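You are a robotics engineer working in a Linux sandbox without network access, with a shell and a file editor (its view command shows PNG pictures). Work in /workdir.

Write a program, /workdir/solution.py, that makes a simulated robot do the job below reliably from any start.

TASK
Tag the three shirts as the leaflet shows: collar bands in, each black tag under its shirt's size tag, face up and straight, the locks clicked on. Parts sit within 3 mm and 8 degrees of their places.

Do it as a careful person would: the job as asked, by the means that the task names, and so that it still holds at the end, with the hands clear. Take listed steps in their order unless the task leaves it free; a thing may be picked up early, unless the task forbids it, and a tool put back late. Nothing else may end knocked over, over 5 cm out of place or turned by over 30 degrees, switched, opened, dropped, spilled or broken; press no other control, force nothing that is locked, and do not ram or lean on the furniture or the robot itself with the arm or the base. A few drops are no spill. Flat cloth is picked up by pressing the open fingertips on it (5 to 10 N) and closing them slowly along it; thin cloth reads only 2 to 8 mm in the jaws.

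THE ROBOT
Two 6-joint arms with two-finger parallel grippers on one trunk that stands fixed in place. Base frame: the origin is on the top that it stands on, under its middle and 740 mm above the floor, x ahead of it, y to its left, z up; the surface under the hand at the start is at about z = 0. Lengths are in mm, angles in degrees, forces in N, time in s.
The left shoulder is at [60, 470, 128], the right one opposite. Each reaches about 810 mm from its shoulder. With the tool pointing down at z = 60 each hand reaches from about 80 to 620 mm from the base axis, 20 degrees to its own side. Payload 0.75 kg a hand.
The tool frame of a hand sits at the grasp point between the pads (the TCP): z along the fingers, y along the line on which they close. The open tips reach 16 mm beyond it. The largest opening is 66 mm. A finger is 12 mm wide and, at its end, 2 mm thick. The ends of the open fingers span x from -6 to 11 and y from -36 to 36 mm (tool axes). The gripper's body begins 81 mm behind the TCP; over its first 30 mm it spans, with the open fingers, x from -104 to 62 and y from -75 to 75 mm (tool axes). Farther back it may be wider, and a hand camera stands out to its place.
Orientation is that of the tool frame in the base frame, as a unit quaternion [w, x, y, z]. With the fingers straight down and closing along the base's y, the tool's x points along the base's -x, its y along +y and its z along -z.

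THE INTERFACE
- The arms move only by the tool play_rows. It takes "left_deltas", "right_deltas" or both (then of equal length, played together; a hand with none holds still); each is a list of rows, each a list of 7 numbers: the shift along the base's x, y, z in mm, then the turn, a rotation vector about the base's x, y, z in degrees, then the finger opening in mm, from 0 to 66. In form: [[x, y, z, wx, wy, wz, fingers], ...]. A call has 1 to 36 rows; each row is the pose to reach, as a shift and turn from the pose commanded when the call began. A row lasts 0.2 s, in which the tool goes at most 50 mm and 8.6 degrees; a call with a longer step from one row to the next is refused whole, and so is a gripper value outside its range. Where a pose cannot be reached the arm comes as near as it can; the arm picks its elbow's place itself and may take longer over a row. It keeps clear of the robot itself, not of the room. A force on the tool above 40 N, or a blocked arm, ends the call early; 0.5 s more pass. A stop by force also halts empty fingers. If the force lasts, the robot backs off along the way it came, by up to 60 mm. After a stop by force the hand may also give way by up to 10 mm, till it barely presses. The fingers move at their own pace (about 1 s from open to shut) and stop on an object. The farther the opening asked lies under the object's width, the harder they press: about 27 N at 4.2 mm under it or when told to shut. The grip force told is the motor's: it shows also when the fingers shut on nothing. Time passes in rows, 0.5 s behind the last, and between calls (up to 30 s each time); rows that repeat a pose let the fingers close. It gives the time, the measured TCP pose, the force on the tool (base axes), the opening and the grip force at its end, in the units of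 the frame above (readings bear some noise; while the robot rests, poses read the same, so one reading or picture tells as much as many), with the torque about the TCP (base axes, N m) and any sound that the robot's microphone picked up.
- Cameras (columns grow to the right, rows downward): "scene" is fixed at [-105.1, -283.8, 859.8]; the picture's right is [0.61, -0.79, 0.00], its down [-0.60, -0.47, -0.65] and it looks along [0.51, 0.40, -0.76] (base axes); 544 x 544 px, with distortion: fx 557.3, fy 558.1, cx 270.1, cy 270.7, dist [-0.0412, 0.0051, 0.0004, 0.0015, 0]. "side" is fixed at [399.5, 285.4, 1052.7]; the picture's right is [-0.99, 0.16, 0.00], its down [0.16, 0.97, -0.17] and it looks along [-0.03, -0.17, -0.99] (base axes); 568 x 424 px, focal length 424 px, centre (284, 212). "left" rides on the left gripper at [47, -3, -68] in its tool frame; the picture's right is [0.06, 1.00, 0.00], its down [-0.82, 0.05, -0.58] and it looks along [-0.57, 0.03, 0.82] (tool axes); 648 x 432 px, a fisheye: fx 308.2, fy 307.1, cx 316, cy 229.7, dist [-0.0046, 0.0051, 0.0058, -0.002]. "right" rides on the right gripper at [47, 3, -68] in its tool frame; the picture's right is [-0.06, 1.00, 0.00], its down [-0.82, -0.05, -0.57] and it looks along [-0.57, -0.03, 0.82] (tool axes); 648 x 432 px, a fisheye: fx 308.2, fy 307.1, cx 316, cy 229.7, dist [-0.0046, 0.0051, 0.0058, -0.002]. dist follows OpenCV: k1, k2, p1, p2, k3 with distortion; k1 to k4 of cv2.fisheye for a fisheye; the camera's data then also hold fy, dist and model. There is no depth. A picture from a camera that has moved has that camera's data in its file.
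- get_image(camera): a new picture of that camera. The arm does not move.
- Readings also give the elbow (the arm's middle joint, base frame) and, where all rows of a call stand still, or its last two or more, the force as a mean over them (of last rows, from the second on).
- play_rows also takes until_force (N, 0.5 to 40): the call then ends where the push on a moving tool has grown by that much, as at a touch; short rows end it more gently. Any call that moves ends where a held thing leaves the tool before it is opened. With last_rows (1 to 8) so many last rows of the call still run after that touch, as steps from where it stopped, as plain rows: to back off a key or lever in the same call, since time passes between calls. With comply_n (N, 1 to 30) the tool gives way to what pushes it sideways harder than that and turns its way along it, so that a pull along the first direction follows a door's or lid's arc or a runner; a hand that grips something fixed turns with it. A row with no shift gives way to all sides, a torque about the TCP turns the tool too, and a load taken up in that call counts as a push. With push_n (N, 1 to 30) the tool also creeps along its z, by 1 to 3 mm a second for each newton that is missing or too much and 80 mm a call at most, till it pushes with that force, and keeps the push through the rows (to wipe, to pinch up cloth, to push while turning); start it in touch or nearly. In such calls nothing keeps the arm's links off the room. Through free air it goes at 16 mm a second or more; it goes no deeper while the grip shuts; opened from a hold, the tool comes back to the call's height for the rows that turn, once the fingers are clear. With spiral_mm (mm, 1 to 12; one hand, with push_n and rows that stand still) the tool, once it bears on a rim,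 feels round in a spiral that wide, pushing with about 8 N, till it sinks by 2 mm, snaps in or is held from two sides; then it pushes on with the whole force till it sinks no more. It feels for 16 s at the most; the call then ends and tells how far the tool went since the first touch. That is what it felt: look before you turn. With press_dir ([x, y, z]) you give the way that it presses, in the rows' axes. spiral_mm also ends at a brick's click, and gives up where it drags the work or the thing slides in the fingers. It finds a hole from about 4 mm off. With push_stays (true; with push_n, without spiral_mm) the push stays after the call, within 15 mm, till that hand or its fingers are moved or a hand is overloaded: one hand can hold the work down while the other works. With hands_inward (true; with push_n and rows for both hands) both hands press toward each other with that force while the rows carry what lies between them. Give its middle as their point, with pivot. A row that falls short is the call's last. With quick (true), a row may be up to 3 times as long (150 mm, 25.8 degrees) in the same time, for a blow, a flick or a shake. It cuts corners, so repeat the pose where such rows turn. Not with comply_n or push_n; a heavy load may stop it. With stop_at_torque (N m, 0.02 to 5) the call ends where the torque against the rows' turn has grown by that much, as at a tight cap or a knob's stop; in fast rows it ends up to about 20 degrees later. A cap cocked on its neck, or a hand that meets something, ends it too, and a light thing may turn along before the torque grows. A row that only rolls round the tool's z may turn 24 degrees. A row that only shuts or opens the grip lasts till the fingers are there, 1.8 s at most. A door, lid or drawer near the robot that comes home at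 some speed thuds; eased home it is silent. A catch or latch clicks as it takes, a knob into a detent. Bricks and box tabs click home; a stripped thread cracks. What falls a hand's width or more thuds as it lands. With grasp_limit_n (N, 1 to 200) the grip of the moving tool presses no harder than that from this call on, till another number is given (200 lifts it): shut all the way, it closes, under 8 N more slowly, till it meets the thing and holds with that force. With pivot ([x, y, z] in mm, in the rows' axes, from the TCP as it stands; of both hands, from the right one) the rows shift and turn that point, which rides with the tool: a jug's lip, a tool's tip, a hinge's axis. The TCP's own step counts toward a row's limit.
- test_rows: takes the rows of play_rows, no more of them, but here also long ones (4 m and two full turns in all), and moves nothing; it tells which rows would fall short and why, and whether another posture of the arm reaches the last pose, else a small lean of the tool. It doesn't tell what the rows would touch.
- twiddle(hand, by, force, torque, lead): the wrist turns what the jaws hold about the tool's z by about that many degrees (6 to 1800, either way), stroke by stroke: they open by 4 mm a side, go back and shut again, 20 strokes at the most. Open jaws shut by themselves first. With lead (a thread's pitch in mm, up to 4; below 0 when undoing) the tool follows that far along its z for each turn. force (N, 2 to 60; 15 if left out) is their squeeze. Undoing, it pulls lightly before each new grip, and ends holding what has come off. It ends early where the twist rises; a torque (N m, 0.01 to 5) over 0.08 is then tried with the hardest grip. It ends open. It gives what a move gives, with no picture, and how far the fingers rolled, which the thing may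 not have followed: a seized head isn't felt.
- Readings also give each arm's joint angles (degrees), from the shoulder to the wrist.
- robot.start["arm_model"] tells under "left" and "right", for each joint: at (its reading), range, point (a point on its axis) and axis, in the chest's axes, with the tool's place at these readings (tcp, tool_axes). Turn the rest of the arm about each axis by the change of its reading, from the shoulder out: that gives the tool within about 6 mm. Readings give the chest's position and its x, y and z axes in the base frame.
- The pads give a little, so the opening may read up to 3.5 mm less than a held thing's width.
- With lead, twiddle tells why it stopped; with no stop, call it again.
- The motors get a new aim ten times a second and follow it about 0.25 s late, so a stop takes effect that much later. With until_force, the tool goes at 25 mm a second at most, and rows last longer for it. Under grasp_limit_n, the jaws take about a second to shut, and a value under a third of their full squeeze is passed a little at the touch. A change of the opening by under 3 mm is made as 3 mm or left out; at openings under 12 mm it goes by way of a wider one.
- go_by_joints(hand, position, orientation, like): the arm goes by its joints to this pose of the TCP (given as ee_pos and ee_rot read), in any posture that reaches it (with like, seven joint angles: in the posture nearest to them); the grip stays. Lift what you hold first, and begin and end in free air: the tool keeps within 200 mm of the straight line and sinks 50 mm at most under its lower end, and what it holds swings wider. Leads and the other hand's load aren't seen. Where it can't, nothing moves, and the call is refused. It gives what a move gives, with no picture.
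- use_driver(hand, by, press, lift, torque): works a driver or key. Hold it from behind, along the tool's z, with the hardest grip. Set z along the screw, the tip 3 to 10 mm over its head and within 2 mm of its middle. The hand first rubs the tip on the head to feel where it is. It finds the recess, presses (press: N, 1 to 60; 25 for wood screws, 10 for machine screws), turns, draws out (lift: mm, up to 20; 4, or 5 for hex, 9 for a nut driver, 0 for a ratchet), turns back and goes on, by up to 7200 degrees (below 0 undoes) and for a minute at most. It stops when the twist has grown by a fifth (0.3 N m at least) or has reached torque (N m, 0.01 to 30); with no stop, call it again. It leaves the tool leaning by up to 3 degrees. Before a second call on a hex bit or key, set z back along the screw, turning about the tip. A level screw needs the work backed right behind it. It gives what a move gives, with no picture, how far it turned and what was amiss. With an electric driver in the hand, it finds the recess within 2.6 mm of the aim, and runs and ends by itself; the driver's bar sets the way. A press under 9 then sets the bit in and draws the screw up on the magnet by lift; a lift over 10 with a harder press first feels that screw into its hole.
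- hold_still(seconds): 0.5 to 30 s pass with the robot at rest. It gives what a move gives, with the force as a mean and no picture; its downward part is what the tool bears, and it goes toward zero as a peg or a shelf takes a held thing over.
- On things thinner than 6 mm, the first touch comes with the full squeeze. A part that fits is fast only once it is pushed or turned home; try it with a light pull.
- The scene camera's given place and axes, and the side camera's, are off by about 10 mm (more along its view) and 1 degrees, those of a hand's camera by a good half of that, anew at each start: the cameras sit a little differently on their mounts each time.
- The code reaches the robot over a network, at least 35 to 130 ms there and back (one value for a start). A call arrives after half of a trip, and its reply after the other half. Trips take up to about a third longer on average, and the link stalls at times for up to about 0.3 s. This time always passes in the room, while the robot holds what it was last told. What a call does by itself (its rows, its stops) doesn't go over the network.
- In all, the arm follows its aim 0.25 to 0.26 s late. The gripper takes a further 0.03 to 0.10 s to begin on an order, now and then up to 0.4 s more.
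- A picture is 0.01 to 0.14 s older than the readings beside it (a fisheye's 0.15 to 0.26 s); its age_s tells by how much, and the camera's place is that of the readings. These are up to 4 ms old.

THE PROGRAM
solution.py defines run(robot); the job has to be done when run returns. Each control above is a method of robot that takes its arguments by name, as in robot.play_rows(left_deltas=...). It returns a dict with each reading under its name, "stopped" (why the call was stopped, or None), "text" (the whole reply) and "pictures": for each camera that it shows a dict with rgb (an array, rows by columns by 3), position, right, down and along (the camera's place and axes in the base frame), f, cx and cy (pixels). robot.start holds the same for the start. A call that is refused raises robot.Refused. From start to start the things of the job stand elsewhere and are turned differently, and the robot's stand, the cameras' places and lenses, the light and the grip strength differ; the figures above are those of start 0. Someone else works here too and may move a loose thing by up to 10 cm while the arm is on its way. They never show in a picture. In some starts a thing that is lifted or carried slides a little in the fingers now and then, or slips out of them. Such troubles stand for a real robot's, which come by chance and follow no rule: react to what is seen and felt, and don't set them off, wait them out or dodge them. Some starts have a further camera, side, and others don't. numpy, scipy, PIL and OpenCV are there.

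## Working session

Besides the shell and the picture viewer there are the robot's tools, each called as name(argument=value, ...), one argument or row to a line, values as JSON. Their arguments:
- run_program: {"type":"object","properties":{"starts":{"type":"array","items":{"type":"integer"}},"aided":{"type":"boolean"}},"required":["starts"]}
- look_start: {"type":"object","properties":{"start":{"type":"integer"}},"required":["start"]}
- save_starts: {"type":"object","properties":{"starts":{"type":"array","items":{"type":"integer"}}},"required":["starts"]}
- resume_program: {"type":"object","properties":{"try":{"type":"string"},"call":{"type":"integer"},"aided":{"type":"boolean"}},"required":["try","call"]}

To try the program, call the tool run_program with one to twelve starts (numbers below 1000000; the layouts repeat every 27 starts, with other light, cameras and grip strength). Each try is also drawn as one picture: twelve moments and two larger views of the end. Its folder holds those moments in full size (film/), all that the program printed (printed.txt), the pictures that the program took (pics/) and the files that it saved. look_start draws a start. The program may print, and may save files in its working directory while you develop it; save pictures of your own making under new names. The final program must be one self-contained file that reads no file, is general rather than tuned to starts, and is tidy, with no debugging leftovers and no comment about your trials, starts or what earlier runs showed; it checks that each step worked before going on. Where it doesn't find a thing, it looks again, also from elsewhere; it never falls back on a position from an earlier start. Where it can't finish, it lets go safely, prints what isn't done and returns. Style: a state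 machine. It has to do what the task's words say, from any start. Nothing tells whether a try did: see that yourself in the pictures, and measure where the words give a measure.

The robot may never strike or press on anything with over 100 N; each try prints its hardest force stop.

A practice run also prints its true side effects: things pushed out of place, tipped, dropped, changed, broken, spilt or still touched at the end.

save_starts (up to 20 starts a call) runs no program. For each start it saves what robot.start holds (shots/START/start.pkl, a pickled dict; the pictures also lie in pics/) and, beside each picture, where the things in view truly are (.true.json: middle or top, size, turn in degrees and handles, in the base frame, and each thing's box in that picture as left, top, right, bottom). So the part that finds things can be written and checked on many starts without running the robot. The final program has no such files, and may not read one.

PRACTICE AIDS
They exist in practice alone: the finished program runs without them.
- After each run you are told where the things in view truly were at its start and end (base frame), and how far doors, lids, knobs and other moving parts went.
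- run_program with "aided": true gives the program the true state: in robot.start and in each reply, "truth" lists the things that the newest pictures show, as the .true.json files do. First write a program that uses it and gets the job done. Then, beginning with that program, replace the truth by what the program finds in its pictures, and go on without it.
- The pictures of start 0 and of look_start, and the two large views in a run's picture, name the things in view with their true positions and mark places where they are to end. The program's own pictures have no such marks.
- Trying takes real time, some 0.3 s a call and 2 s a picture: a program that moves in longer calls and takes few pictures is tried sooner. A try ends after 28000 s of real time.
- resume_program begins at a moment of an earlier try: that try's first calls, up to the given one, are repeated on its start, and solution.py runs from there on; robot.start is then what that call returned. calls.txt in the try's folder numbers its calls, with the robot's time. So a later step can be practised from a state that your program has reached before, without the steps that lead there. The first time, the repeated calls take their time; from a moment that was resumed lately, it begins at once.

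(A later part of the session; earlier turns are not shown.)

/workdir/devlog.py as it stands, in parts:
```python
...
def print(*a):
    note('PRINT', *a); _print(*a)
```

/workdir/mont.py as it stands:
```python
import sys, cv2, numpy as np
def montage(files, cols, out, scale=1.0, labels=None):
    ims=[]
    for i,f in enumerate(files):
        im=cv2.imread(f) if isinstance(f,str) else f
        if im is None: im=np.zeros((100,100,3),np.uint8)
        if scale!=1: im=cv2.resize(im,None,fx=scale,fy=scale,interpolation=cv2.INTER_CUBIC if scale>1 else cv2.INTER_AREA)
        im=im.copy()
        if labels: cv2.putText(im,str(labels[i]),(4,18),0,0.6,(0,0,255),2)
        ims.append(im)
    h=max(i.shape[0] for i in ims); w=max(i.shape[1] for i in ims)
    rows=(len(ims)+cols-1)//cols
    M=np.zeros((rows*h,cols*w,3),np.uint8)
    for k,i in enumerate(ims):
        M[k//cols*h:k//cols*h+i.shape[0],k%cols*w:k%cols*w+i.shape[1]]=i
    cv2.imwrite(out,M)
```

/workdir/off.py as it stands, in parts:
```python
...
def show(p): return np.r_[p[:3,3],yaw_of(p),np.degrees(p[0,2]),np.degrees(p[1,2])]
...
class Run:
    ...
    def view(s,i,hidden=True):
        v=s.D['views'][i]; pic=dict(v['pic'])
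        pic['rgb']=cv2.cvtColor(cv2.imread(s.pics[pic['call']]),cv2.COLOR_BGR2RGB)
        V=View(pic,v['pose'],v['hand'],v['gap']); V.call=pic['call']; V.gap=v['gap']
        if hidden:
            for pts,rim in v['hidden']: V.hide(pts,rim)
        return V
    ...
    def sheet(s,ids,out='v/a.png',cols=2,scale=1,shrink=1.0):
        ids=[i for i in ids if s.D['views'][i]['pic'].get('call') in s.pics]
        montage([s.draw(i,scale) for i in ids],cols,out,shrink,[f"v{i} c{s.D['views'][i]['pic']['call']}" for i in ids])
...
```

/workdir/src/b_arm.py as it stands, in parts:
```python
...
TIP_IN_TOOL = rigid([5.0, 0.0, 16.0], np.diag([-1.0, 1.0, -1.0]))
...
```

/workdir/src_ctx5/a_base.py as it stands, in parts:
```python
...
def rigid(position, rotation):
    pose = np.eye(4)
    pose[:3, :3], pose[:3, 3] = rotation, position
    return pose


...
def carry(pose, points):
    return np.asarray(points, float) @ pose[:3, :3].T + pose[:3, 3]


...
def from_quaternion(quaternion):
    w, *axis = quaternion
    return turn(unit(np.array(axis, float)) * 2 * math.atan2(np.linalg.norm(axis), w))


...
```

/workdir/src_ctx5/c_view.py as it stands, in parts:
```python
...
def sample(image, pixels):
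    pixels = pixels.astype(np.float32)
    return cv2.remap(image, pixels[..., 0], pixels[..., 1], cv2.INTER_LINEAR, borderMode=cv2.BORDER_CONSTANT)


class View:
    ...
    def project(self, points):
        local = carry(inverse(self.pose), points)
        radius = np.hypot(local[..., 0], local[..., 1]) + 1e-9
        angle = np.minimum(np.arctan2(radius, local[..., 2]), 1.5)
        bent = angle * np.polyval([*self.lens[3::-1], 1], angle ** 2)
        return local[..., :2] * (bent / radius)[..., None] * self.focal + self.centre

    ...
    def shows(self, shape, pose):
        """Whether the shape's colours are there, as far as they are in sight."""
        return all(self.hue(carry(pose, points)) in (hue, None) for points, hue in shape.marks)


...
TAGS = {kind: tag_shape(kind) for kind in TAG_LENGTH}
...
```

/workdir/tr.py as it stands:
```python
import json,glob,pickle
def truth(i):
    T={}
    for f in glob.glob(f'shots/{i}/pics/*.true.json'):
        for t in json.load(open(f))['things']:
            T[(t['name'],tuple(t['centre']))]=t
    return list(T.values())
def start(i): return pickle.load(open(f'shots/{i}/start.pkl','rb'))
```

run_program(
  starts=[13,21,22,23,24,25,26,3],
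  aided=true,
)

```text
start 13: the program crashed; ended at 442 s after 252 calls; force stops 0; side effects: none; picture: runs/038_start13/film.png
truly, at the start (base frame, mm): shirt board middle [281.0, 172.0, 20.0], turned -95.0 degrees; collar band middle [137.0, 586.0, 10.0], turned -95.0 degrees; black hang tag middle [499.0, 450.0, 14.0], turned -90.0 degrees; size six tag middle [501.0, 204.0, 14.0], turned -90.0 degrees; collar band middle [225.0, 584.0, 10.0], turned -102.0 degrees; black hang tag middle [499.0, 286.0, 14.0], turned -90.0 degrees; size four tag middle [503.0, 40.0, 14.0], turned -90.0 degrees; collar band middle [428.0, 578.0, 10.0], turned -55.0 degrees; black hang tag middle [499.0, 122.0, 14.0], turned -90.0 degrees; size eight tag middle [499.0, 368.0, 14.0], turned -90.0 degrees; tag lock middle [520.0, -40.0, 12.0], turned 90.0 degrees; tag lock middle [484.0, -82.0, 12.0], turned 90.0 degrees; tag lock middle [520.0, -124.0, 12.0], turned 90.0 degrees; square post middle [455.0, -725.0, 94.0], turned -90.0 degrees; white string cone middle [460.0, -648.0, 58.0], turned 90.0 degrees; red string cone middle [460.0, -560.0, 58.0], turned 90.0 degrees
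truly, at the end (base frame, mm): shirt board middle [281.0, 172.0, 20.0], turned -95.0 degrees; collar band middle [343.0, -48.0, 32.0], turned -95.0 degrees; black hang tag middle [301.0, 384.0, 25.0], turned -96.0 degrees; size six tag middle [306.0, 384.0, 25.0], turned -95.0 degrees; collar band middle [363.0, 164.0, 32.0], turned -96.0 degrees; black hang tag middle [280.0, 172.0, 25.0], turned -96.0 degrees; size four tag middle [277.0, 173.0, 25.0], turned -95.0 degrees; collar band middle [385.0, 376.0, 32.0], turned -95.0 degrees; black hang tag middle [304.0, -21.0, 37.0], turned -95.0 degrees; size eight tag middle [261.0, -42.0, 33.0], turned -96.0 degrees; tag lock middle [520.0, -40.0, 12.0], turned 90.0 degrees; tag lock middle [484.0, -82.0, 12.0], turned 90.0 degrees; tag lock middle [520.0, -124.0, 12.0], turned 90.0 degrees; thumb nut middle [310.0, -325.0, 7.0], turned 90.0 degrees; thumb nut middle [250.0, -325.0, 7.0], turned 90.0 degrees; eyelet middle [370.0, -325.0, 8.0], turned 90.0 degrees
Setback: the left arm was stopped: HARNESS: the held thing left the tool
The black tag does not sit on shirt 8.
Setback: the left arm was stopped: HARNESS: the held thing left the tool
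The size 4 tag does not sit on shirt 4.
Setback: the left arm was stopped: HARNESS: the held thing left the tool
Setback: the left arm was stopped: HARNESS: the held thing left the tool
The size 8 tag does not sit on shirt 8.
Traceback (most recent call last):
  File "solution.py", line 1369, in run
    pickle.dump(DEV, open('log.pkl', 'wb')); open('notes.txt', 'w').write('\n'.join(DEV['notes']) + '\n')
    ~~~~~~~~~~~^^^^^^^^^^^^^^^^^^^^^^^^^^^^
_pickle.PicklingError: Can't pickle <class '<run_path>.Tag'>: import of module '<run_path>' failed

start 21: the program crashed; ended at 2684 s after 1501 calls; force stops 0; side effects: none; picture: runs/038_start21/film.png
truly, at the start (base frame, mm): shirt board middle [267.0, 41.0, 20.0], turned -83.0 degrees; collar band middle [229.0, 470.0, 10.0], turned -77.0 degrees; black hang tag middle [499.0, 350.0, 14.0], turned -90.0 degrees; size six tag middle [501.0, 104.0, 14.0], turned -90.0 degrees; collar band middle [309.0, 450.0, 10.0], turned -86.0 degrees; black hang tag middle [499.0, 186.0, 14.0], turned -90.0 degrees; size four tag middle [503.0, -60.0, 14.0], turned -90.0 degrees; collar band middle [479.0, 474.0, 10.0], turned -88.0 degrees; black hang tag middle [499.0, 22.0, 14.0], turned -90.0 degrees; size eight tag middle [499.0, 268.0, 14.0], turned -90.0 degrees; tag lock middle [520.0, -140.0, 12.0], turned 90.0 degrees; tag lock middle [484.0, -182.0, 12.0], turned 90.0 degrees; tag lock middle [520.0, -224.0, 12.0], turned 90.0 degrees; tag rack middle [502.0, 70.0, 7.0], turned -90.0 degrees; tagging leaflet middle [673.0, -14.0, 133.0], turned -88.0 degrees; eyelet middle [370.0, -425.0, 8.0], turned 90.0 degrees
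truly, at the end (base frame, mm): shirt board middle [267.0, 41.0, 20.0], turned -83.0 degrees; collar band middle [324.0, 263.0, 32.0], turned -84.0 degrees; black hang tag middle [241.0, 253.0, 25.0], turned -83.0 degrees; size six tag middle [501.0, 104.0, 14.0], turned -90.0 degrees; collar band middle [375.0, -159.0, 32.0], turned -83.0 degrees; black hang tag middle [228.0, 33.0, 25.0], turned -83.0 degrees; size four tag middle [503.0, -60.0, 14.0], turned -90.0 degrees; collar band middle [349.0, 51.0, 32.0], turned -84.0 degrees; black hang tag middle [264.0, 41.0, 33.0], turned -84.0 degrees; size eight tag middle [499.0, 268.0, 14.0], turned -90.0 degrees; tag lock middle [520.0, -140.0, 12.0], turned 90.0 degrees; tag lock middle [484.0, -182.0, 12.0], turned 90.0 degrees; tag lock middle [520.0, -224.0, 12.0], turned 90.0 degrees; thumb nut middle [310.0, -425.0, 7.0], turned 90.0 degrees; thumb nut middle [250.0, -425.0, 7.0], turned 90.0 degrees; eyelet middle [370.0, -425.0, 8.0], turned 90.0 degrees
where it was
Setback: no black tag is in sight and in reach
Setback: no black tag is in sight and in reach
Setback: no black tag is in sight and in reach
Setback: the black tag is not where it was
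Setback: the black tag is not where it was
Setback: no black tag is in sight and in reach
Setback: no black tag is in sight and in reach
Setback: no black tag is in sight and in reach
Setback: the black tag is not where it was
Setback: no black tag is in sight and in reach
Setback: no black tag is in sight and in reach
Setback: no black tag is in sight and in reach
Setback: the black tag is not where it was
Setback: no black tag is in sight and in reach
Setback: no black tag is in sight and in reach
Setback: no black tag is in sight and in reach
Setback: the black tag is not where it was
Setback: the black tag is not where it was
Setback: no black tag is in sight and in reach
Setback: no black tag is in sight and in reach
Setback: no black tag is in sight and in reach
Setback: the black tag is not where it was
Setback: the black tag is not where it was
Setback: no black tag is in sight and in reach
Setback: no black tag is in sight and in reach
Setback: no black tag is in sight and in reach
Traceback (most recent call last):
  File "solution.py", line 1366, in run
    try: _run(Spy(robot))
         ~~~~^^^^^^^^^^^^
  File "solution.py", line 1276, in run
    Job(robot).run()
    ~~~~~~~~~~~~~~^^
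  File "solution.py", line 892, in run
    state = state()
  File "solution.py", line 1052, in survey
    picture = hand.picture()
  File "solution.py", line 353, in picture
    return dict(self.robot.get_image(camera=self.side)["pictures"][self.side], joints=self.joints, gap=self.gap)
                ~~~~~~~~~~~~~~~~~~~~^^^^^^^^^^^^^^^^^^
  File "solution.py", line 1317, in g
    if len(DEV['calls']) > 1500: raise SystemError('too many calls')
                                 ^^^^^^^^^^^^^^^^^^^^^^^^^^^^^^^^^^^
SystemError: too many calls

Traceback (most recent call last):
  File "solution.py", line 1369, in run
    pickle.dump(DEV, open('log.pkl', 'wb')); open('notes.txt', 'w').write('\n'.join(DEV['notes']) + '\n')
    ~~~~~~~~~~~^^^^^^^^^^^^^^^^^^^^^^^^^^^^
_pickle.PicklingError: Can't pickle <class '<run_path>.Tag'>: import of module '<run_path>' failed

start 22: the program crashed; ended at 867 s after 451 calls; force stops 0; side effects: none; picture: runs/038_start22/film.png
truly, at the start (base frame, mm): shirt board middle [277.0, 75.0, 20.0], turned -91.0 degrees; collar band middle [219.0, 474.0, 10.0], turned -84.0 degrees; black hang tag middle [479.0, 322.0, 14.0], turned -87.0 degrees; size six tag middle [496.0, 77.0, 14.0], turned -87.0 degrees; collar band middle [329.0, 479.0, 10.0], turned -90.0 degrees; black hang tag middle [489.0, 159.0, 14.0], turned -87.0 degrees; size four tag middle [508.0, -87.0, 14.0], turned -87.0 degrees; collar band middle [509.0, 430.0, 10.0], turned -119.0 degrees; black hang tag middle [499.0, -5.0, 14.0], turned -87.0 degrees; size eight tag middle [484.0, 241.0, 14.0], turned -87.0 degrees; tag lock middle [530.0, -165.0, 12.0], turned 93.0 degrees; tag lock middle [496.0, -209.0, 12.0], turned 93.0 degrees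; tag lock middle [535.0, -249.0, 12.0], turned 93.0 degrees; tag rack middle [499.0, 43.0, 7.0], turned -87.0 degrees; thumb nut middle [310.0, -425.0, 7.0], turned 90.0 degrees; eyelet middle [370.0, -425.0, 8.0], turned 90.0 degrees
truly, at the end (base frame, mm): shirt board middle [277.0, 75.0, 20.0], turned -91.0 degrees; collar band middle [360.0, 74.0, 32.0], turned -91.0 degrees; black hang tag middle [276.0, 289.0, 33.0], turned -91.0 degrees; size six tag middle [337.0, 230.0, 33.0], turned -91.0 degrees; collar band middle [362.0, 286.0, 32.0], turned -91.0 degrees; black hang tag middle [274.0, 75.0, 35.0], turned -95.0 degrees; size four tag middle [288.0, 55.0, 32.0], turned -109.0 degrees; collar band middle [357.0, -138.0, 32.0], turned -91.0 degrees; black hang tag middle [282.0, -136.0, 34.0], turned -91.0 degrees; size eight tag middle [256.0, 65.0, 31.0], turned -110.0 degrees; tag lock middle [530.0, -165.0, 12.0], turned 93.0 degrees; tag lock middle [496.0, -209.0, 12.0], turned 93.0 degrees; tag lock middle [535.0, -249.0, 12.0], turned 93.0 degrees; thumb nut middle [310.0, -425.0, 7.0], turned 90.0 degrees; thumb nut middle [250.0, -425.0, 7.0], turned 90.0 degrees; eyelet middle [370.0, -425.0, 8.0], turned 90.0 degrees
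Setback: the right arm was stopped: HARNESS: the held thing left the tool
The black tag does not sit on shirt 8.
Setback: the left arm was stopped: HARNESS: the held thing left the tool
The black tag does not sit on shirt 4.
Setback: the left arm was stopped: HARNESS: the held thing left the tool
The black tag does not sit on shirt 6.
Setback: the left arm was stopped: HARNESS: the held thing left the tool
Setback: the left arm was stopped: HARNESS: the held thing left the tool
The size 6 tag does not sit on shirt 6.
Setback: the right arm was stopped: stopped in row 8 (right hand): the held thing left the tool; the commanded pose is now the measured one
The size 4 tag does not sit on shirt 4.
Setback: no size 8 tag is in sight and in reach
Setback: no size 8 tag is in sight and in reach
Setback: no size 8 tag is in sight and in reach
Setback: no size 8 tag is in sight and in reach
Setback: no size 8 tag is in sight and in reach
Setback: no size 8 tag is in sight and in reach
Setback: no size 8 tag is in sight and in reach
Setback: no size 8 tag is in sight and in reach
Traceback (most recent call last):
  File "solution.py", line 1369, in run
    pickle.dump(DEV, open('log.pkl', 'wb')); open('notes.txt', 'w').write('\n'.join(DEV['notes']) + '\n')
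    ~~~~~~~~~~~^^^^^^^^^^^^^^^^^^^^^^^^^^^^
_pickle.PicklingError: Can't pickle <class '<run_path>.Tag'>: import of module '<run_path>' failed

start 23: the program crashed; ended at 532 s after 294 calls; force stops 0; side effects: none; picture: runs/038_start23/film.png
truly, at the start (base frame, mm): shirt board middle [273.0, 62.0, 20.0], turned -92.0 degrees; collar band middle [201.0, 454.0, 10.0], turned -92.0 degrees; black hang tag middle [488.0, 448.0, 14.0], turned -89.0 degrees; size six tag middle [492.0, 202.0, 14.0], turned -89.0 degrees; collar band middle [293.0, 482.0, 10.0], turned -86.0 degrees; black hang tag middle [489.0, 284.0, 14.0], turned -89.0 degrees; size four tag middle [496.0, 38.0, 14.0], turned -89.0 degrees; collar band middle [396.0, 476.0, 10.0], turned -97.0 degrees; black hang tag middle [491.0, 120.0, 14.0], turned -89.0 degrees; size eight tag middle [488.0, 366.0, 14.0], turned -89.0 degrees; tag lock middle [514.0, -42.0, 12.0], turned 91.0 degrees; tag lock middle [478.0, -84.0, 12.0], turned 91.0 degrees; tag lock middle [515.0, -126.0, 12.0], turned 91.0 degrees; tag rack middle [494.0, 168.0, 7.0], turned -89.0 degrees; tagging leaflet middle [681.0, 77.0, 133.0], turned -86.0 degrees; eyelet middle [370.0, -425.0, 8.0], turned 90.0 degrees
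truly, at the end (base frame, mm): shirt board middle [273.0, 62.0, 20.0], turned -92.0 degrees; collar band middle [346.0, -155.0, 32.0], turned -92.0 degrees; black hang tag middle [349.0, 332.0, 28.0], turned -74.0 degrees; size six tag middle [272.0, 274.0, 25.0], turned -88.0 degrees; collar band middle [366.0, 272.0, 32.0], turned -92.0 degrees; black hang tag middle [268.0, -150.0, 33.0], turned -93.0 degrees; size four tag middle [413.0, 40.0, 17.0], turned -98.0 degrees; collar band middle [356.0, 58.0, 32.0], turned -93.0 degrees; black hang tag middle [244.0, 59.0, 25.0], turned -92.0 degrees; size eight tag middle [288.0, -150.0, 38.0], turned -93.0 degrees; tag lock middle [514.0, -42.0, 12.0], turned 91.0 degrees; tag lock middle [478.0, -84.0, 12.0], turned 91.0 degrees; tag lock middle [515.0, -126.0, 12.0], turned 91.0 degrees; thumb nut middle [310.0, -425.0, 7.0], turned 90.0 degrees; eyelet middle [370.0, -425.0, 8.0], turned 90.0 degrees; thumb nut middle [250.0, -425.0, 7.0], turned 90.0 degrees
Setback: the left arm was stopped: HARNESS: the held thing left the tool
Setback: the right arm was stopped: HARNESS: the held thing left the tool
The black tag does not sit on shirt 8.
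Setback: the left arm was stopped: HARNESS: the held thing left the tool
The black tag does not sit on shirt 6.
Setback: the right arm was stopped: HARNESS: the held thing left the tool
The size 8 tag does not sit on shirt 8.
Setback: the left arm was stopped: HARNESS: the held thing left the tool
The size 4 tag does not sit on shirt 4.
Setback: the left arm was stopped: HARNESS: the held thing left the tool
The size 6 tag does not sit on shirt 6.
Traceback (most recent call last):
  File "solution.py", line 1369, in run
    pickle.dump(DEV, open('log.pkl', 'wb')); open('notes.txt', 'w').write('\n'.join(DEV['notes']) + '\n')
    ~~~~~~~~~~~^^^^^^^^^^^^^^^^^^^^^^^^^^^^
_pickle.PicklingError: Can't pickle <class '<run_path>.Tag'>: import of module '<run_path>' failed

start 24: the program crashed; ended at 814 s after 439 calls; force stops 0; side effects: none; picture: runs/038_start24/film.png
truly, at the start (base frame, mm): shirt board middle [295.0, 24.0, 20.0], turned -92.0 degrees; collar band middle [212.0, 451.0, 10.0], turned -61.0 degrees; black hang tag middle [504.0, 341.0, 14.0], turned -92.0 degrees; size six tag middle [499.0, 95.0, 14.0], turned -92.0 degrees; collar band middle [311.0, 503.0, 10.0], turned -91.0 degrees; black hang tag middle [500.0, 177.0, 14.0], turned -92.0 degrees; size four tag middle [497.0, -69.0, 14.0], turned -92.0 degrees; collar band middle [406.0, 461.0, 10.0], turned -96.0 degrees; black hang tag middle [495.0, 13.0, 14.0], turned -92.0 degrees; size eight tag middle [502.0, 259.0, 14.0], turned -92.0 degrees; tag lock middle [511.0, -149.0, 12.0], turned 88.0 degrees; tag lock middle [474.0, -190.0, 12.0], turned 88.0 degrees; tag lock middle [509.0, -233.0, 12.0], turned 88.0 degrees; tag rack middle [499.0, 61.0, 7.0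], turned -92.0 degrees; tagging leaflet middle [676.0, 87.0, 133.0], turned -92.0 degrees; thumb nut middle [310.0, -425.0, 7.0], turned 90.0 degrees
truly, at the end (base frame, mm): shirt board middle [295.0, 24.0, 20.0], turned -92.0 degrees; collar band middle [372.0, -191.0, 32.0], turned -92.0 degrees; black hang tag middle [301.0, 238.0, 25.0], turned -92.0 degrees; size six tag middle [297.0, 239.0, 25.0], turned -92.0 degrees; collar band middle [385.0, 234.0, 32.0], turned -92.0 degrees; black hang tag middle [290.0, 21.0, 32.0], turned -92.0 degrees; size four tag middle [301.0, 24.0, 35.0], turned -92.0 degrees; collar band middle [377.0, 20.0, 32.0], turned -92.0 degrees; black hang tag middle [359.0, -134.0, 33.0], turned -91.0 degrees; size eight tag middle [195.0, 26.0, 23.0], turned -92.0 degrees; tag lock middle [511.0, -149.0, 12.0], turned 88.0 degrees; tag lock middle [474.0, -190.0, 12.0], turned 88.0 degrees; tag lock middle [509.0, -233.0, 12.0], turned 88.0 degrees; thumb nut middle [310.0, -425.0, 7.0], turned 90.0 degrees; thumb nut middle [250.0, -425.0, 7.0], turned 90.0 degrees; eyelet middle [370.0, -425.0, 8.0], turned 90.0 degrees
Setback: the right arm was stopped: HARNESS: the held thing left the tool
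The black tag does not sit on shirt 8.
Setback: the left arm was stopped: HARNESS: the held thing left the tool
The black tag does not sit on shirt 4.
Setback: the left arm was stopped: HARNESS: the held thing left the tool
Setback: the left arm was stopped: HARNESS: the held thing left the tool
Setback: the left arm was stopped: HARNESS: the held thing left the tool
The size 6 tag does not sit on shirt 6.
Setback: the right arm was stopped: HARNESS: the held thing left the tool
The size 4 tag does not sit on shirt 4.
Setback: no size 8 tag is in sight and in reach
Setback: no size 8 tag is in sight and in reach
Setback: no size 8 tag is in sight and in reach
Setback: no size 8 tag is in sight and in reach
Setback: no size 8 tag is in sight and in reach
Setback: no size 8 tag is in sight and in reach
Setback: no size 8 tag is in sight and in reach
Setback: no size 8 tag is in sight and in reach
Traceback (most recent call last):
  File "solution.py", line 1369, in run
    pickle.dump(DEV, open('log.pkl', 'wb')); open('notes.txt', 'w').write('\n'.join(DEV['notes']) + '\n')
    ~~~~~~~~~~~^^^^^^^^^^^^^^^^^^^^^^^^^^^^
_pickle.PicklingError: Can't pickle <class '<run_path>.Tag'>: import of module '<run_path>' failed

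start 25: the program crashed; ended at 518 s after 276 calls; force stops 0; side effects: none; picture: runs/038_start25/film.png
truly, at the start (base frame, mm): shirt board middle [285.0, 82.0, 20.0], turned -90.0 degrees; collar band middle [227.0, 462.0, 10.0], turned -93.0 degrees; black hang tag middle [491.0, 337.0, 14.0], turned -91.0 degrees; size six tag middle [487.0, 91.0, 14.0], turned -91.0 degrees; collar band middle [313.0, 504.0, 10.0], turned -88.0 degrees; black hang tag middle [487.0, 173.0, 14.0], turned -91.0 degrees; size four tag middle [485.0, -73.0, 14.0], turned -91.0 degrees; collar band middle [394.0, 468.0, 10.0], turned -108.0 degrees; black hang tag middle [483.0, 9.0, 14.0], turned -91.0 degrees; size eight tag middle [489.0, 255.0, 14.0], turned -91.0 degrees; tag lock middle [500.0, -154.0, 12.0], turned 89.0 degrees; tag lock middle [463.0, -195.0, 12.0], turned 89.0 degrees; tag lock middle [497.0, -238.0, 12.0], turned 89.0 degrees; tag rack middle [487.0, 57.0, 7.0], turned -91.0 degrees; tagging leaflet middle [669.0, 51.0, 133.0], turned -89.0 degrees; eyelet middle [370.0, -425.0, 8.0], turned 90.0 degrees
truly, at the end (base frame, mm): shirt board middle [285.0, 82.0, 20.0], turned -90.0 degrees; collar band middle [368.0, -131.0, 32.0], turned -90.0 degrees; black hang tag middle [285.0, 296.0, 25.0], turned -91.0 degrees; size six tag middle [341.0, 239.0, 33.0], turned -92.0 degrees; collar band middle [370.0, 295.0, 32.0], turned -90.0 degrees; black hang tag middle [285.0, 81.0, 25.0], turned -90.0 degrees; size four tag middle [484.0, -73.0, 14.0], turned -92.0 degrees; collar band middle [369.0, 81.0, 32.0], turned -90.0 degrees; black hang tag middle [285.0, -132.0, 25.0], turned -90.0 degrees; size eight tag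 middle [287.0, -131.0, 25.0], turned -90.0 degrees; tag lock middle [500.0, -154.0, 12.0], turned 89.0 degrees; tag lock middle [463.0, -195.0, 12.0], turned 89.0 degrees; tag lock middle [497.0, -238.0, 12.0], turned 89.0 degrees; thumb nut middle [310.0, -425.0, 7.0], turned 90.0 degrees; thumb nut middle [250.0, -425.0, 7.0], turned 90.0 degrees; eyelet middle [370.0, -425.0, 8.0], turned 90.0 degrees
Setback: the left arm was stopped: HARNESS: the held thing left the tool
The size 6 tag does not sit on shirt 6.
Setback: the right arm was stopped: HARNESS: the held thing left the tool
Traceback (most recent call last):
  File "solution.py", line 1369, in run
    pickle.dump(DEV, open('log.pkl', 'wb')); open('notes.txt', 'w').write('\n'.join(DEV['notes']) + '\n')
    ~~~~~~~~~~~^^^^^^^^^^^^^^^^^^^^^^^^^^^^
_pickle.PicklingError: Can't pickle <class '<run_path>.Tag'>: import of module '<run_path>' failed

start 26: the program crashed; ended at 466 s after 261 calls; force stops 0; side effects: none; picture: runs/038_start26/film.png
truly, at the start (base frame, mm): shirt board middle [288.0, 69.0, 20.0], turned -86.0 degrees; collar band middle [216.0, 470.0, 10.0], turned -106.0 degrees; black hang tag middle [499.0, 350.0, 14.0], turned -90.0 degrees; size six tag middle [501.0, 104.0, 14.0], turned -90.0 degrees; collar band middle [310.0, 494.0, 10.0], turned -114.0 degrees; black hang tag middle [499.0, 186.0, 14.0], turned -90.0 degrees; size four tag middle [503.0, -60.0, 14.0], turned -90.0 degrees; collar band middle [504.0, 453.0, 10.0], turned -124.0 degrees; black hang tag middle [499.0, 22.0, 14.0], turned -90.0 degrees; size eight tag middle [499.0, 268.0, 14.0], turned -90.0 degrees; tag lock middle [520.0, -140.0, 12.0], turned 90.0 degrees; tag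 lock middle [484.0, -182.0, 12.0], turned 90.0 degrees; tag lock middle [520.0, -224.0, 12.0], turned 90.0 degrees; tag rack middle [502.0, 70.0, 7.0], turned -90.0 degrees; tagging leaflet middle [674.0, 146.0, 133.0], turned -87.0 degrees; eyelet middle [370.0, -425.0, 8.0], turned 90.0 degrees
truly, at the end (base frame, mm): shirt board middle [288.0, 69.0, 20.0], turned -86.0 degrees; collar band middle [388.0, -137.0, 32.0], turned -86.0 degrees; black hang tag middle [271.0, 281.0, 25.0], turned -86.0 degrees; size six tag middle [267.0, 282.0, 25.0], turned -87.0 degrees; collar band middle [355.0, 287.0, 32.0], turned -86.0 degrees; black hang tag middle [288.0, 69.0, 25.0], turned -86.0 degrees; size four tag middle [335.0, 50.0, 34.0], turned -87.0 degrees; collar band middle [433.0, 500.0, 10.0], turned -125.0 degrees; black hang tag middle [426.0, -42.0, 21.0], turned -88.0 degrees; size eight tag middle [307.0, -144.0, 25.0], turned -85.0 degrees; tag lock middle [520.0, -140.0, 12.0], turned 90.0 degrees; tag lock middle [484.0, -182.0, 12.0], turned 90.0 degrees; tag lock middle [520.0, -224.0, 12.0], turned 90.0 degrees; thumb nut middle [310.0, -425.0, 7.0], turned 90.0 degrees; thumb nut middle [250.0, -425.0, 7.0], turned 90.0 degrees; eyelet middle [370.0, -425.0, 8.0], turned 90.0 degrees
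Setback: the collar band is not where it was
Setback: the right arm was stopped: HARNESS: the held thing left the tool
The black tag does not sit on shirt 8.
Setback: the right arm was stopped: HARNESS: the held thing left the tool
Setback: the left arm was stopped: HARNESS: the held thing left the tool
The size 6 tag does not sit on shirt 6.
Setback: the right arm was stopped: HARNESS: the held thing left the tool
The size 4 tag does not sit on shirt 4.
Traceback (most recent call last):
  File "solution.py", line 1369, in run
    pickle.dump(DEV, open('log.pkl', 'wb')); open('notes.txt', 'w').write('\n'.join(DEV['notes']) + '\n')
    ~~~~~~~~~~~^^^^^^^^^^^^^^^^^^^^^^^^^^^^
_pickle.PicklingError: Can't pickle <class '<run_path>.Band'>: import of module '<run_path>' failed

start 3: the program crashed; ended at 1191 s after 618 calls; force stops 0; side effects: none; picture: runs/038_start3/film.png
truly, at the start (base frame, mm): shirt board middle [260.0, 43.0, 20.0], turned -86.0 degrees; collar band middle [198.0, 498.0, 10.0], turned -107.0 degrees; black hang tag middle [521.0, 291.0, 14.0], turned -94.0 degrees; size six tag middle [505.0, 46.0, 14.0], turned -94.0 degrees; collar band middle [286.0, 439.0, 10.0], turned -87.0 degrees; black hang tag middle [509.0, 128.0, 14.0], turned -94.0 degrees; size four tag middle [495.0, -118.0, 14.0], turned -94.0 degrees; collar band middle [407.0, 500.0, 10.0], turned -88.0 degrees; black hang tag middle [497.0, -36.0, 14.0], turned -94.0 degrees; size eight tag middle [515.0, 210.0, 14.0], turned -94.0 degrees; tag lock middle [506.0, -199.0, 12.0], turned 86.0 degrees; tag lock middle [467.0, -238.0, 12.0], turned 86.0 degrees; tag lock middle [500.0, -283.0, 12.0], turned 86.0 degrees; tag rack middle [504.0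, 12.0, 7.0], turned -94.0 degrees; thumb nut middle [310.0, -425.0, 7.0], turned 90.0 degrees; eyelet middle [370.0, -425.0, 8.0], turned 90.0 degrees
truly, at the end (base frame, mm): shirt board middle [260.0, 43.0, 20.0], turned -86.0 degrees; collar band middle [325.0, 264.0, 37.0], turned -86.0 degrees; black hang tag middle [545.0, 224.0, 1.0], turned -88.0 degrees; size six tag middle [530.0, 59.0, 0.0], turned -89.0 degrees; collar band middle [359.0, -163.0, 32.0], turned -87.0 degrees; black hang tag middle [260.0, 43.0, 25.0], turned -86.0 degrees; size four tag middle [538.0, -118.0, 0.0], turned -104.0 degrees; collar band middle [343.0, 50.0, 32.0], turned -82.0 degrees; black hang tag middle [276.0, -170.0, 25.0], turned -85.0 degrees; size eight tag middle [550.0, 194.0, 0.0], turned -88.0 degrees; tag lock middle [250.0, 139.0, 28.0], turned -154.0 degrees; tag lock middle [284.0, 75.0, 78.0], turned -94.0 degrees; tag lock middle [281.0, -102.0, 28.0], turned 4.0 degrees; tag rack middle [312.0, 278.0, 51.0], turned -87.0 degrees; thumb nut middle [310.0, -425.0, 7.0], turned 90.0 degrees; thumb nut middle [250.0, -425.0, 7.0], turned 90.0 degrees
Setback: the right arm was stopped: HARNESS: the held thing left the tool
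Setback: the left arm was stopped: HARNESS: the held thing left the tool
Setback: the fingers missed the black tag
Setback: the size 8 tag is not where it was
Setback: the size 6 tag is not where it was
Setback: the size 4 tag is not where it was
Setback: no size 8 tag is in sight and in reach
Setback: no size 8 tag is in sight and in reach
Setback: no size 8 tag is in sight and in reach
Setback: the fingers missed the size 8 tag
Setback: no size 8 tag is in sight and in reach
Setback: the fingers missed the size 8 tag
Setback: no size 8 tag is in sight and in reach
Setback: the fingers missed the size 8 tag
Setback: no size 8 tag is in sight and in reach
Setback: the fingers missed the size 8 tag
Setback: no size 8 tag is in sight and in reach
Setback: no size 8 tag is in sight and in reach
Setback: no size 8 tag is in sight and in reach
Setback: no size 8 tag is in sight and in reach
Setback: no size 8 tag is in sight and in reach
Setback: no size 8 tag is in sight and in reach
Setback: no size 8 tag is in sight and in reach
Setback: no size 8 tag is in sight and in reach
Traceback (most recent call last):
  File "solution.py", line 1369, in run
    pickle.dump(DEV, open('log.pkl', 'wb')); open('notes.txt', 'w').write('\n'.join(DEV['notes']) + '\n')
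    ~~~~~~~~~~~^^^^^^^^^^^^^^^^^^^^^^^^^^^^
_pickle.PicklingError: Can't pickle <class '<run_path>.Tag'>: import of module '<run_path>' failed
```

View /workdir/runs/038_start3/film.png

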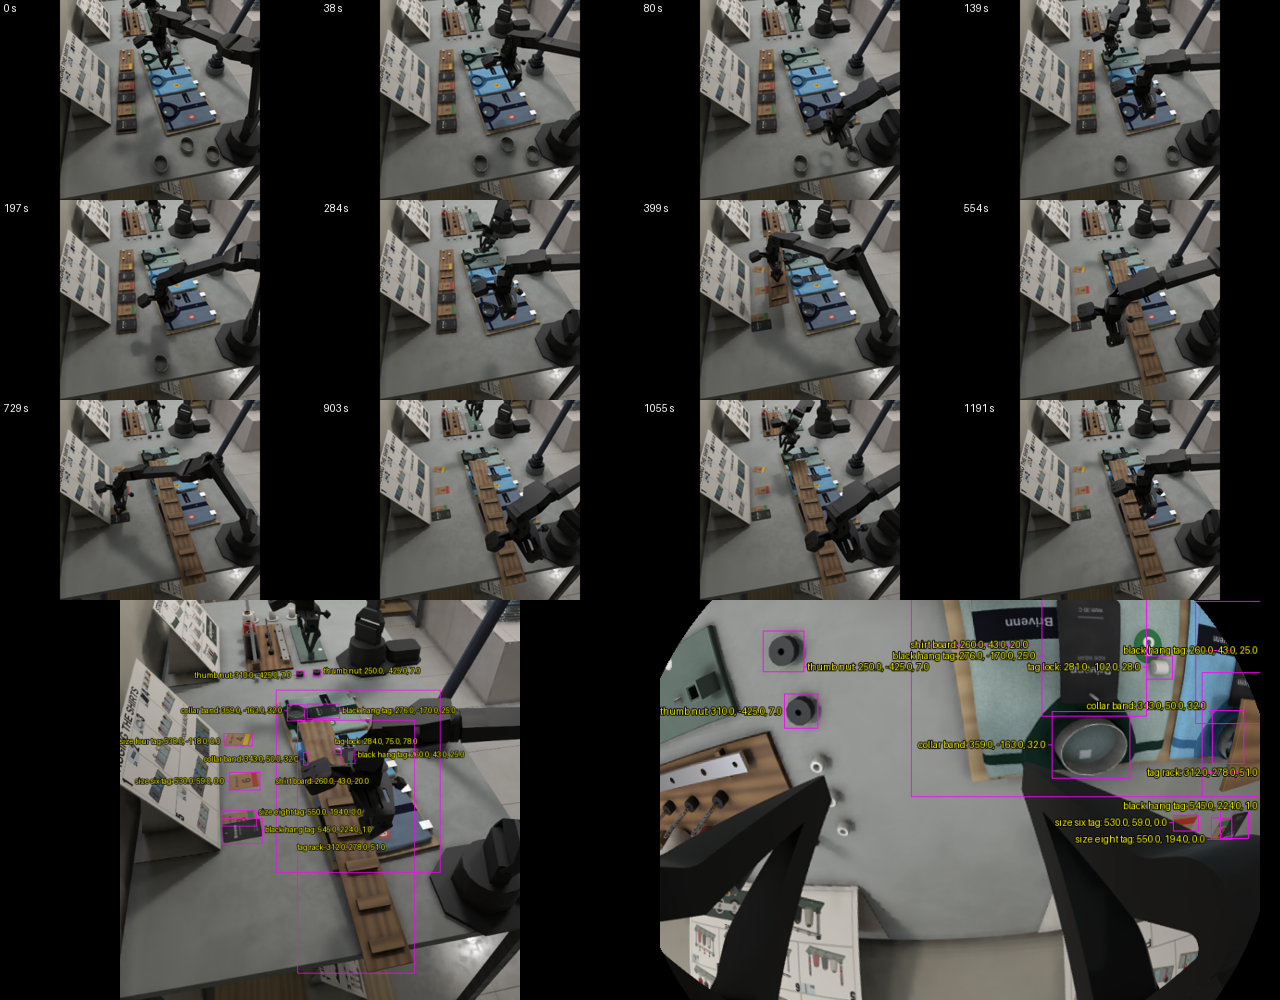

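```bash
cd /workdir && ls -la runs/038_start3 | head -12; cat > salvage.py <<'E'
import pickle,sys,glob,io
for d in sorted(glob.glob('runs/038_*')):
    u=pickle._Unpickler(open(d+'/log.pkl','rb'))
    try: u.load()
    except Exception as e: pass
    st=[x for s in u.metastack for x in [s]]+[u.stack]
    top=st[1]
    D=dict(zip(top[::2],top[1::2]))
    print(d,[k for k in top if isinstance(k,str)],len(st),{k:len(v) for k,v in D.items() if isinstance(v,list)})
E
python3 salvage.py
```

```text
total 6460
drwxr-xr-x  4 agent agent    4096 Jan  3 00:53 .
drwxr-xr-x 75 agent agent    4096 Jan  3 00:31 ..
-rw-r--r--  1 agent agent   13546 Jan  1  1970 calls.txt
drwxr-xr-x  2 agent agent    4096 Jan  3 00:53 film
-rw-r--r--  1 agent agent 1174450 Jan  1  1970 film.png
-rw-r--r--  1 agent agent 5312314 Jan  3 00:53 log.pkl
drwxr-xr-x  2 agent agent   20480 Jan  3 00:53 pics
-rw-r--r--  1 agent agent    1706 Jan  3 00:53 printed.txt
-rw-r--r--  1 agent agent   68934 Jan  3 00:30 solution.py
runs/038_start13 ['calls', 'views', 'fits'] 5 {'calls': 252, 'views': 132, 'fits': 0}
runs/038_start21 ['calls', 'views', 'fits', 'notes'] 3 {'calls': 1501, 'views': 1274, 'fits': 6800, 'notes': 0}
runs/038_start22 ['calls', 'views', 'fits', 'notes'] 3 {'calls': 451, 'views': 560, 'fits': 3328, 'notes': 0}
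runs/038_start23 ['calls', 'views', 'fits'] 4 {'calls': 294, 'views': 146, 'fits': 0}
runs/038_start24 ['calls', 'views', 'fits'] 4 {'calls': 439, 'views': 478, 'fits': 3000}
runs/038_start25 ['calls', 'views', 'fits'] 4 {'calls': 276, 'views': 128, 'fits': 0}
runs/038_start26 ['calls', 'views', 'fits'] 4 {'calls': 261, 'views': 134, 'fits': 0}
runs/038_start3 ['calls', 'views', 'fits', 'notes'] 3 {'calls': 618, 'views': 574, 'fits': 2356, 'notes': 0}
```

```bash
cd /workdir && cat > salvage.py <<'E'
import pickle,sys,glob,io,os,shutil
for d in sorted(glob.glob('runs/038_*')):
    if not os.path.exists(d+'/log.bad'): shutil.copy(d+'/log.pkl',d+'/log.bad')
    u=pickle._Unpickler(open(d+'/log.bad','rb'))
    try: u.load()
    except Exception as e: pass
    top=u.metastack[1]
    D=dict(zip(top[::2],top[1::2])); D.setdefault('notes',[])
    pickle.dump(D,open(d+'/log.pkl','wb'))
E
python3 salvage.py; cat > t.py <<'E'
from off import *
R=Run('038_start3')
for i,(n,kw,r) in enumerate(R.D['calls']):
    t=r.get('time_s') or 0
    if 365<t<425:
        tool=rigid(r['left_ee_pos'],from_quaternion(r['left_ee_rot']))@TIP_IN_TOOL
        rows=kw.get('left_deltas')
        rack=[(x['centre'],x['tilt']) for x in r.get('truth') or [] if 'rack' in x['name']] if n=='get_image' else ''
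        print(i+1,n[:5],round(t),show(tool).round(0),'cmd',rows and rows[-1][6],'gap',r['left_finger_gap'],r['left_grip_force'],r['left_contact_force'],(r['stopped'] or '')[:30],rack)
E
python3 t.py | sed -E 's/  +/ /g' | cut -c1-170
```

```text
184 play_ 367 [513. 159. 68. -4. -16. -0.] cmd 66.0 gap 49.3 0.1 [-9.8, 8.0, -5.9] 
185 play_ 369 [482. 158. 92. -2. 5. -0.] cmd 66.0 gap 49.3 0.1 [-1.6, 1.5, -4.1] 
187 play_ 372 [447. 205. 97. -3. -6. 0.] cmd 66.0 gap 49.3 0.0 [-2.7, 1.9, -6.2] 
189 play_ 375 [478. 129. 84. -2. 10. -1.] cmd 66.0 gap 49.3 0.0 [25.1, -19.1, 2.0] 
191 play_ 378 [510. 204. 61. -6. -16. 2.] cmd 66.0 gap 49.3 0.0 [-6.6, 3.6, -6.1] 
194 play_ 380 [509. 206. 71. -7. -16. 1.] cmd 66.0 gap 49.6 0.1 [-9.0, 6.0, -6.1] 
195 play_ 383 [489. 206. 99. -2. 4. -0.] cmd 66.0 gap 49.6 0.0 [-3.8, 3.5, -5.3] 
197 play_ 386 [455. 255. 103. -3. -6. 0.] cmd 66.0 gap 49.6 0.0 [4.2, -1.8, -1.8] 
199 play_ 388 [500. 160. 88. -2. 10. -0.] cmd 66.0 gap 49.6 0.0 [2.5, -1.7, -6.8] 
201 play_ 392 [501. 41. 65. -7. -16. 2.] cmd 66.0 gap 49.6 0.1 [-12.5, 12.2, -8.2] 
204 play_ 394 [502. 42. 73. -7. -16. 2.] cmd 66.0 gap 49.9 0.0 [-12.5, 12.2, -7.1] 
205 play_ 397 [446. 72. 102. -2. 3. 1.] cmd 66.0 gap 49.9 0.0 [9.2, -10.4, 2.1] 
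207 play_ 399 [443. 90. 98. -3. -6. 1.] cmd 66.0 gap 49.9 0.1 [8.7, -10.3, -2.1] 
209 play_ 402 [428. 70. 99. -2. 9. 0.] cmd 66.0 gap 49.9 0.1 [-2.5, 2.2, -5.1] 
211 play_ 406 [305. 394. 168. -3. -6. 0.] cmd 66.0 gap 49.9 0.1 [-3.0, 1.4, -7.0] 
212 play_ 410 [305. 394. 168. -3. -6. 0.] cmd None gap 50.2 0.0 [-2.5, 2.8, -7.8] 
215 play_ 413 [305. 394. 168. -3. -6. 0.] cmd None gap 50.2 0.0 [-2.2, 2.0, -7.1] 
216 play_ 416 [305. 394. 168. -3. -6. 0.] cmd None gap 50.2 0.0 [-3.0, 1.6, -6.4] 
218 play_ 418 [305. 394. 168. -3. -6. 0.] cmd None gap 50.2 0.1 [-3.8, 2.1, -6.2] 
220 play_ 421 [305. 394. 168. -3. -6. 0.] cmd None gap 50.2 0.0 [-2.3, 0.9, -7.5] 
222 play_ 425 [305. 394. 168. -3. -6. 0.] cmd None gap 50.2 0.0 [-3.1, 1.8, -7.1] 
```

```bash
cd /workdir && sed -i 's/365<t<425/335<t<368/' t.py && python3 t.py | sed -E 's/  +/ /g' | cut -c1-170; python3 - <<'E'
from off import *
R=Run('038_start3')
ids=[i for i,v in enumerate(R.D['views']) if 168<=v['pic'].get('call',0)<=186]
print([(i,R.D['views'][i]['pic']['call']) for i in ids])
seen={R.D['views'][i]['pic']['call']:i for i in ids}
R.sheet(list(seen.values())[-4:],'v/a.png',2,1,1.0)
E
```

```text
173 play_ 337 [513. 150. 16. -6. -17. 2.] cmd 66.0 gap 65.6 0.0 [5.6, -5.1, 2.3] 
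175 play_ 340 [514. 148. 16. -6. -18. 3.] cmd 66.0 gap 65.3 0.1 [7.1, -4.5, 12.2] 
176 play_ 342 [514. 148. 16. -6. -18. 2.] cmd 66.0 gap 65.6 0.1 [-0.7, 0.0, 10.4] 
177 play_ 345 [514. 149. 16. -5. -17. 2.] cmd 66.0 gap 65.9 1.2 [1.1, -0.7, 10.8] 
178 play_ 347 [514. 149. 16. -5. -17. 2.] cmd 66.0 gap 65.9 0.0 [1.1, -1.8, 9.3] 
179 play_ 349 [513. 149. 16. -5. -17. 2.] cmd 66.0 gap 65.9 0.8 [-4.5, 4.1, 12.0] 
180 play_ 351 [513. 149. 16. -4. -17. 2.] cmd 66.0 gap 65.6 0.1 [-7.9, 7.2, 7.2] 
181 play_ 357 [510. 149. 9. -5. -17. 1.] cmd 0.0 gap 0.6 0.0 [0.6, -0.4, 3.9] 
183 play_ 363 [514. 155. 9. -4. -17. 1.] cmd 66.0 gap 49.0 0.0 [-5.1, 6.5, 6.7] 
184 play_ 367 [513. 159. 68. -4. -16. -0.] cmd 66.0 gap 49.3 0.1 [-9.8, 8.0, -5.9] 
[(88, 170), (89, 170), (90, 172), (91, 174), (92, 182), (93, 186)]
```

View /workdir/v/a.png

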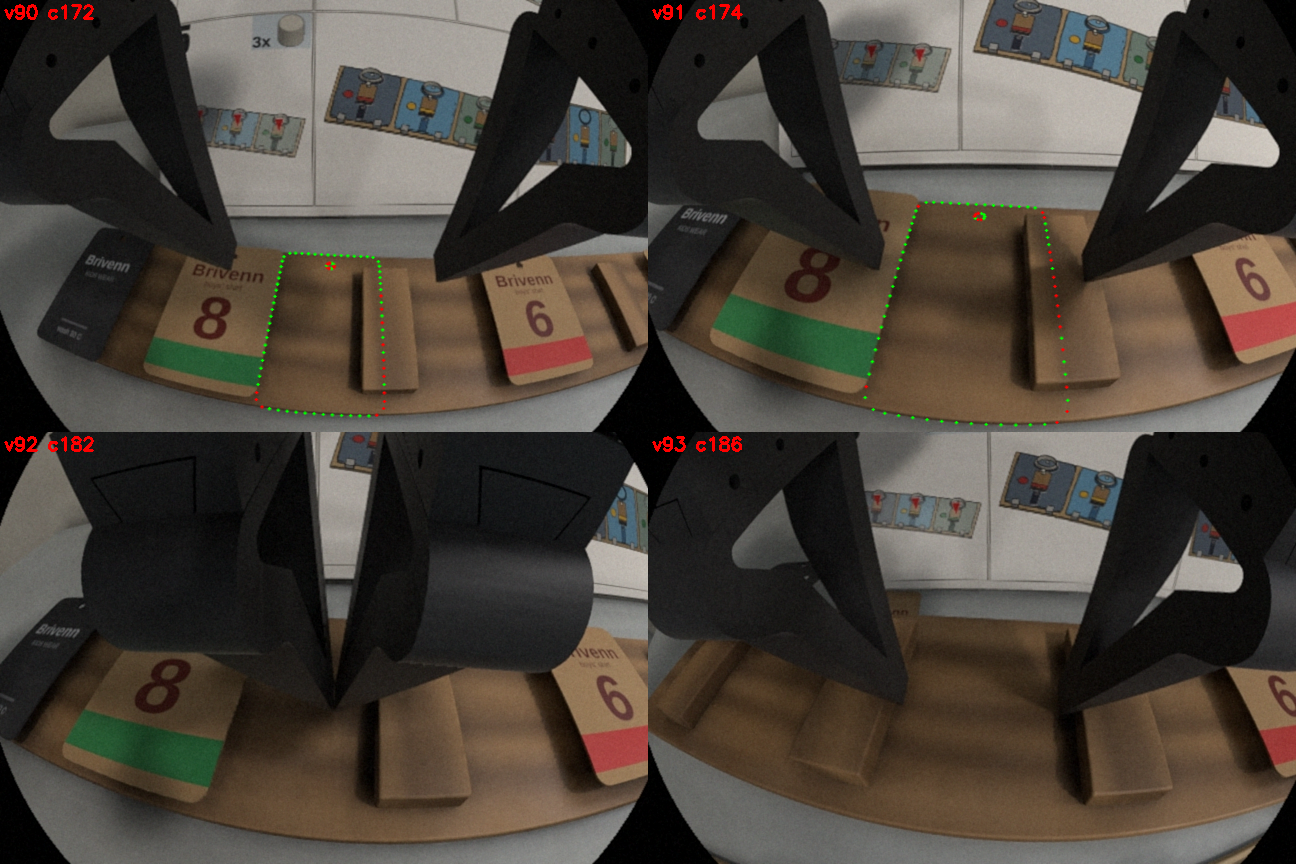

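```bash
cd /workdir && cat > t.py <<'E'
from off import *
R=Run('038_start3')
items=[]
for f in R.fits:
    if f['shape']=="TAGS['black']" and f['view']<90 and f['hits']>=50 and f['share']>=0.7 and f['fn']=='fit' and f['pose'][0,3]>480:
        v=R.view(f['view'])
        if not v.shows(TAGS['black'],f['pose']): continue
        cols=[]
        for pts,h in TAGS['black'].marks:
            px=v.project(carry(f['pose'],pts))[None]; free=sample(v.free,px)[0]>0.99
            cols.append((round(free.mean(),2),np.median(sample(v.image,px)[0],0).round()))
        print(f['view'],show(f['pose']).round(0),f['hits'],round(f['share'],2),cols)
        if abs(f['pose'][1,3]-160)<20: items.append(f['view'])
R.sheet(items[:2],'v/a.png',2)
E
python3 t.py | sed -E 's/  +/ /g; s/array//g; s/, dtype=float32//g; s/np.float64//g' | cut -c1-170
```

```text
30 [536. -30. 14. -3. 0. 0.] 81 0.99 [((1.0), ([53., 52., 53.])), ((1.0), ([44., 44., 43.]))]
35 [529. -31. 15. -3. 0. -0.] 59 0.73 [((1.0), ([34., 34., 34.])), ((1.0), ([37., 37., 37.]))]
44 [535. -30. 15. -4. -0. 0.] 80 1.0 [((1.0), ([66., 66., 69.])), ((1.0), ([55., 54., 56.]))]
44 [545. 134. 15. -3. -0. 0.] 82 1.0 [((1.0), ([55., 55., 58.])), ((1.0), ([49., 48., 49.]))]
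44 [540. 161. 13. -3. 1. -0.] 58 0.71 [((1.0), ([52., 47., 50.])), ((1.0), ([57., 51., 51.]))]
78 [535. -31. 66. -3. 0. 1.] 67 0.94 [((0.0), ([22., 23., 23.])), ((0.0), ([39., 38., 39.]))]
85 [545. 135. 71. -3. -0. 0.] 70 1.0 [((0.0), ([37., 35., 37.])), ((0.0), ([32., 32., 33.]))]
```

```bash
cd /workdir && cat > falls.py <<'E'
from off import *
def falls(pattern='038_*'):
    out=[]
    for d in sorted(glob.glob('runs/'+pattern)):
        if d.endswith('start3'): continue
        R=Run(d); C=R.D['calls']; byc={}
        for i,v in enumerate(R.D['views']): byc.setdefault(v['pic'].get('call'),i)
        for i,(n,kw,r) in enumerate(C):
            if 'left the tool' in (r.get('stopped') or ''):
                side='left' if 'left_deltas' in kw else 'right'
                tip=(rigid(r[side+'_ee_pos'],from_quaternion(r[side+'_ee_rot']))@TIP_IN_TOOL)[:3,3]
                looks=[j+1 for j in range(i,min(i+22,len(C))) if C[j][0]=='get_image' and j+1 in byc]
                looks=[c for c in looks if abs(R.D['views'][byc[c]]['hand'][2,3]-105)<6][:3]
                if len(looks)<3 or looks[2]-looks[0]>6: continue
                before=next(C[j][2]['truth'] for j in range(i,0,-1) if C[j][0]=='get_image')
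                held=max([t for t in before if 'tag' in t['name'] and 'rack' not in t['name'] and 'leaf' not in t['name'] and 'lock' not in t['name']],key=lambda t:t['centre'][2])
                T=[t for t in C[looks[0]-1][2]['truth'] if t['name']==held['name']]
                if not T: continue
                t=min(T,key=lambda t:math.dist(t['centre'][:2],tip[:2]))
                size={'black':'black','six':6,'four':4,'eight':8}[[w for w in ('black','six','four','eight') if w in t['name']][0]]
                out.append(dict(run=R,views=[byc[c] for c in looks],tip=tip,truth=t,size=size))
    return out
if __name__=='__main__':
    F=falls(); ims=[]
    for f in F:
        v=f['run'].view(f['views'][0],False); c=np.array(f['truth']['centre'],float)
        g=np.arange(75,-75,-0.75); pts=np.stack([*np.meshgrid(c[0]+g,c[1]+g,indexing='ij'),np.full((200,200),c[2])],-1)
        im=sample(v.image,v.project(pts)); ims.append(cv2.cvtColor(np.clip(im*1.25,0,255).astype(np.uint8),cv2.COLOR_RGB2BGR))
    montage(ims,7,'v/a.png',1.0,[f"{k} z{f['truth']['centre'][2]:.0f} t{f['truth']['tilt']}" for k,f in enumerate(F)])
    print(len(F),[int(math.dist(f['tip'][:2],f['truth']['centre'][:2])) for f in F])
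E
python3 falls.py
```

```text
27 [60, 11, 8, 102, 54, 3, 21, 9, 10, 53, 80, 56, 44, 91, 35, 143, 5, 99, 6, 6, 5, 9, 86, 341, 158, 16, 59]
```

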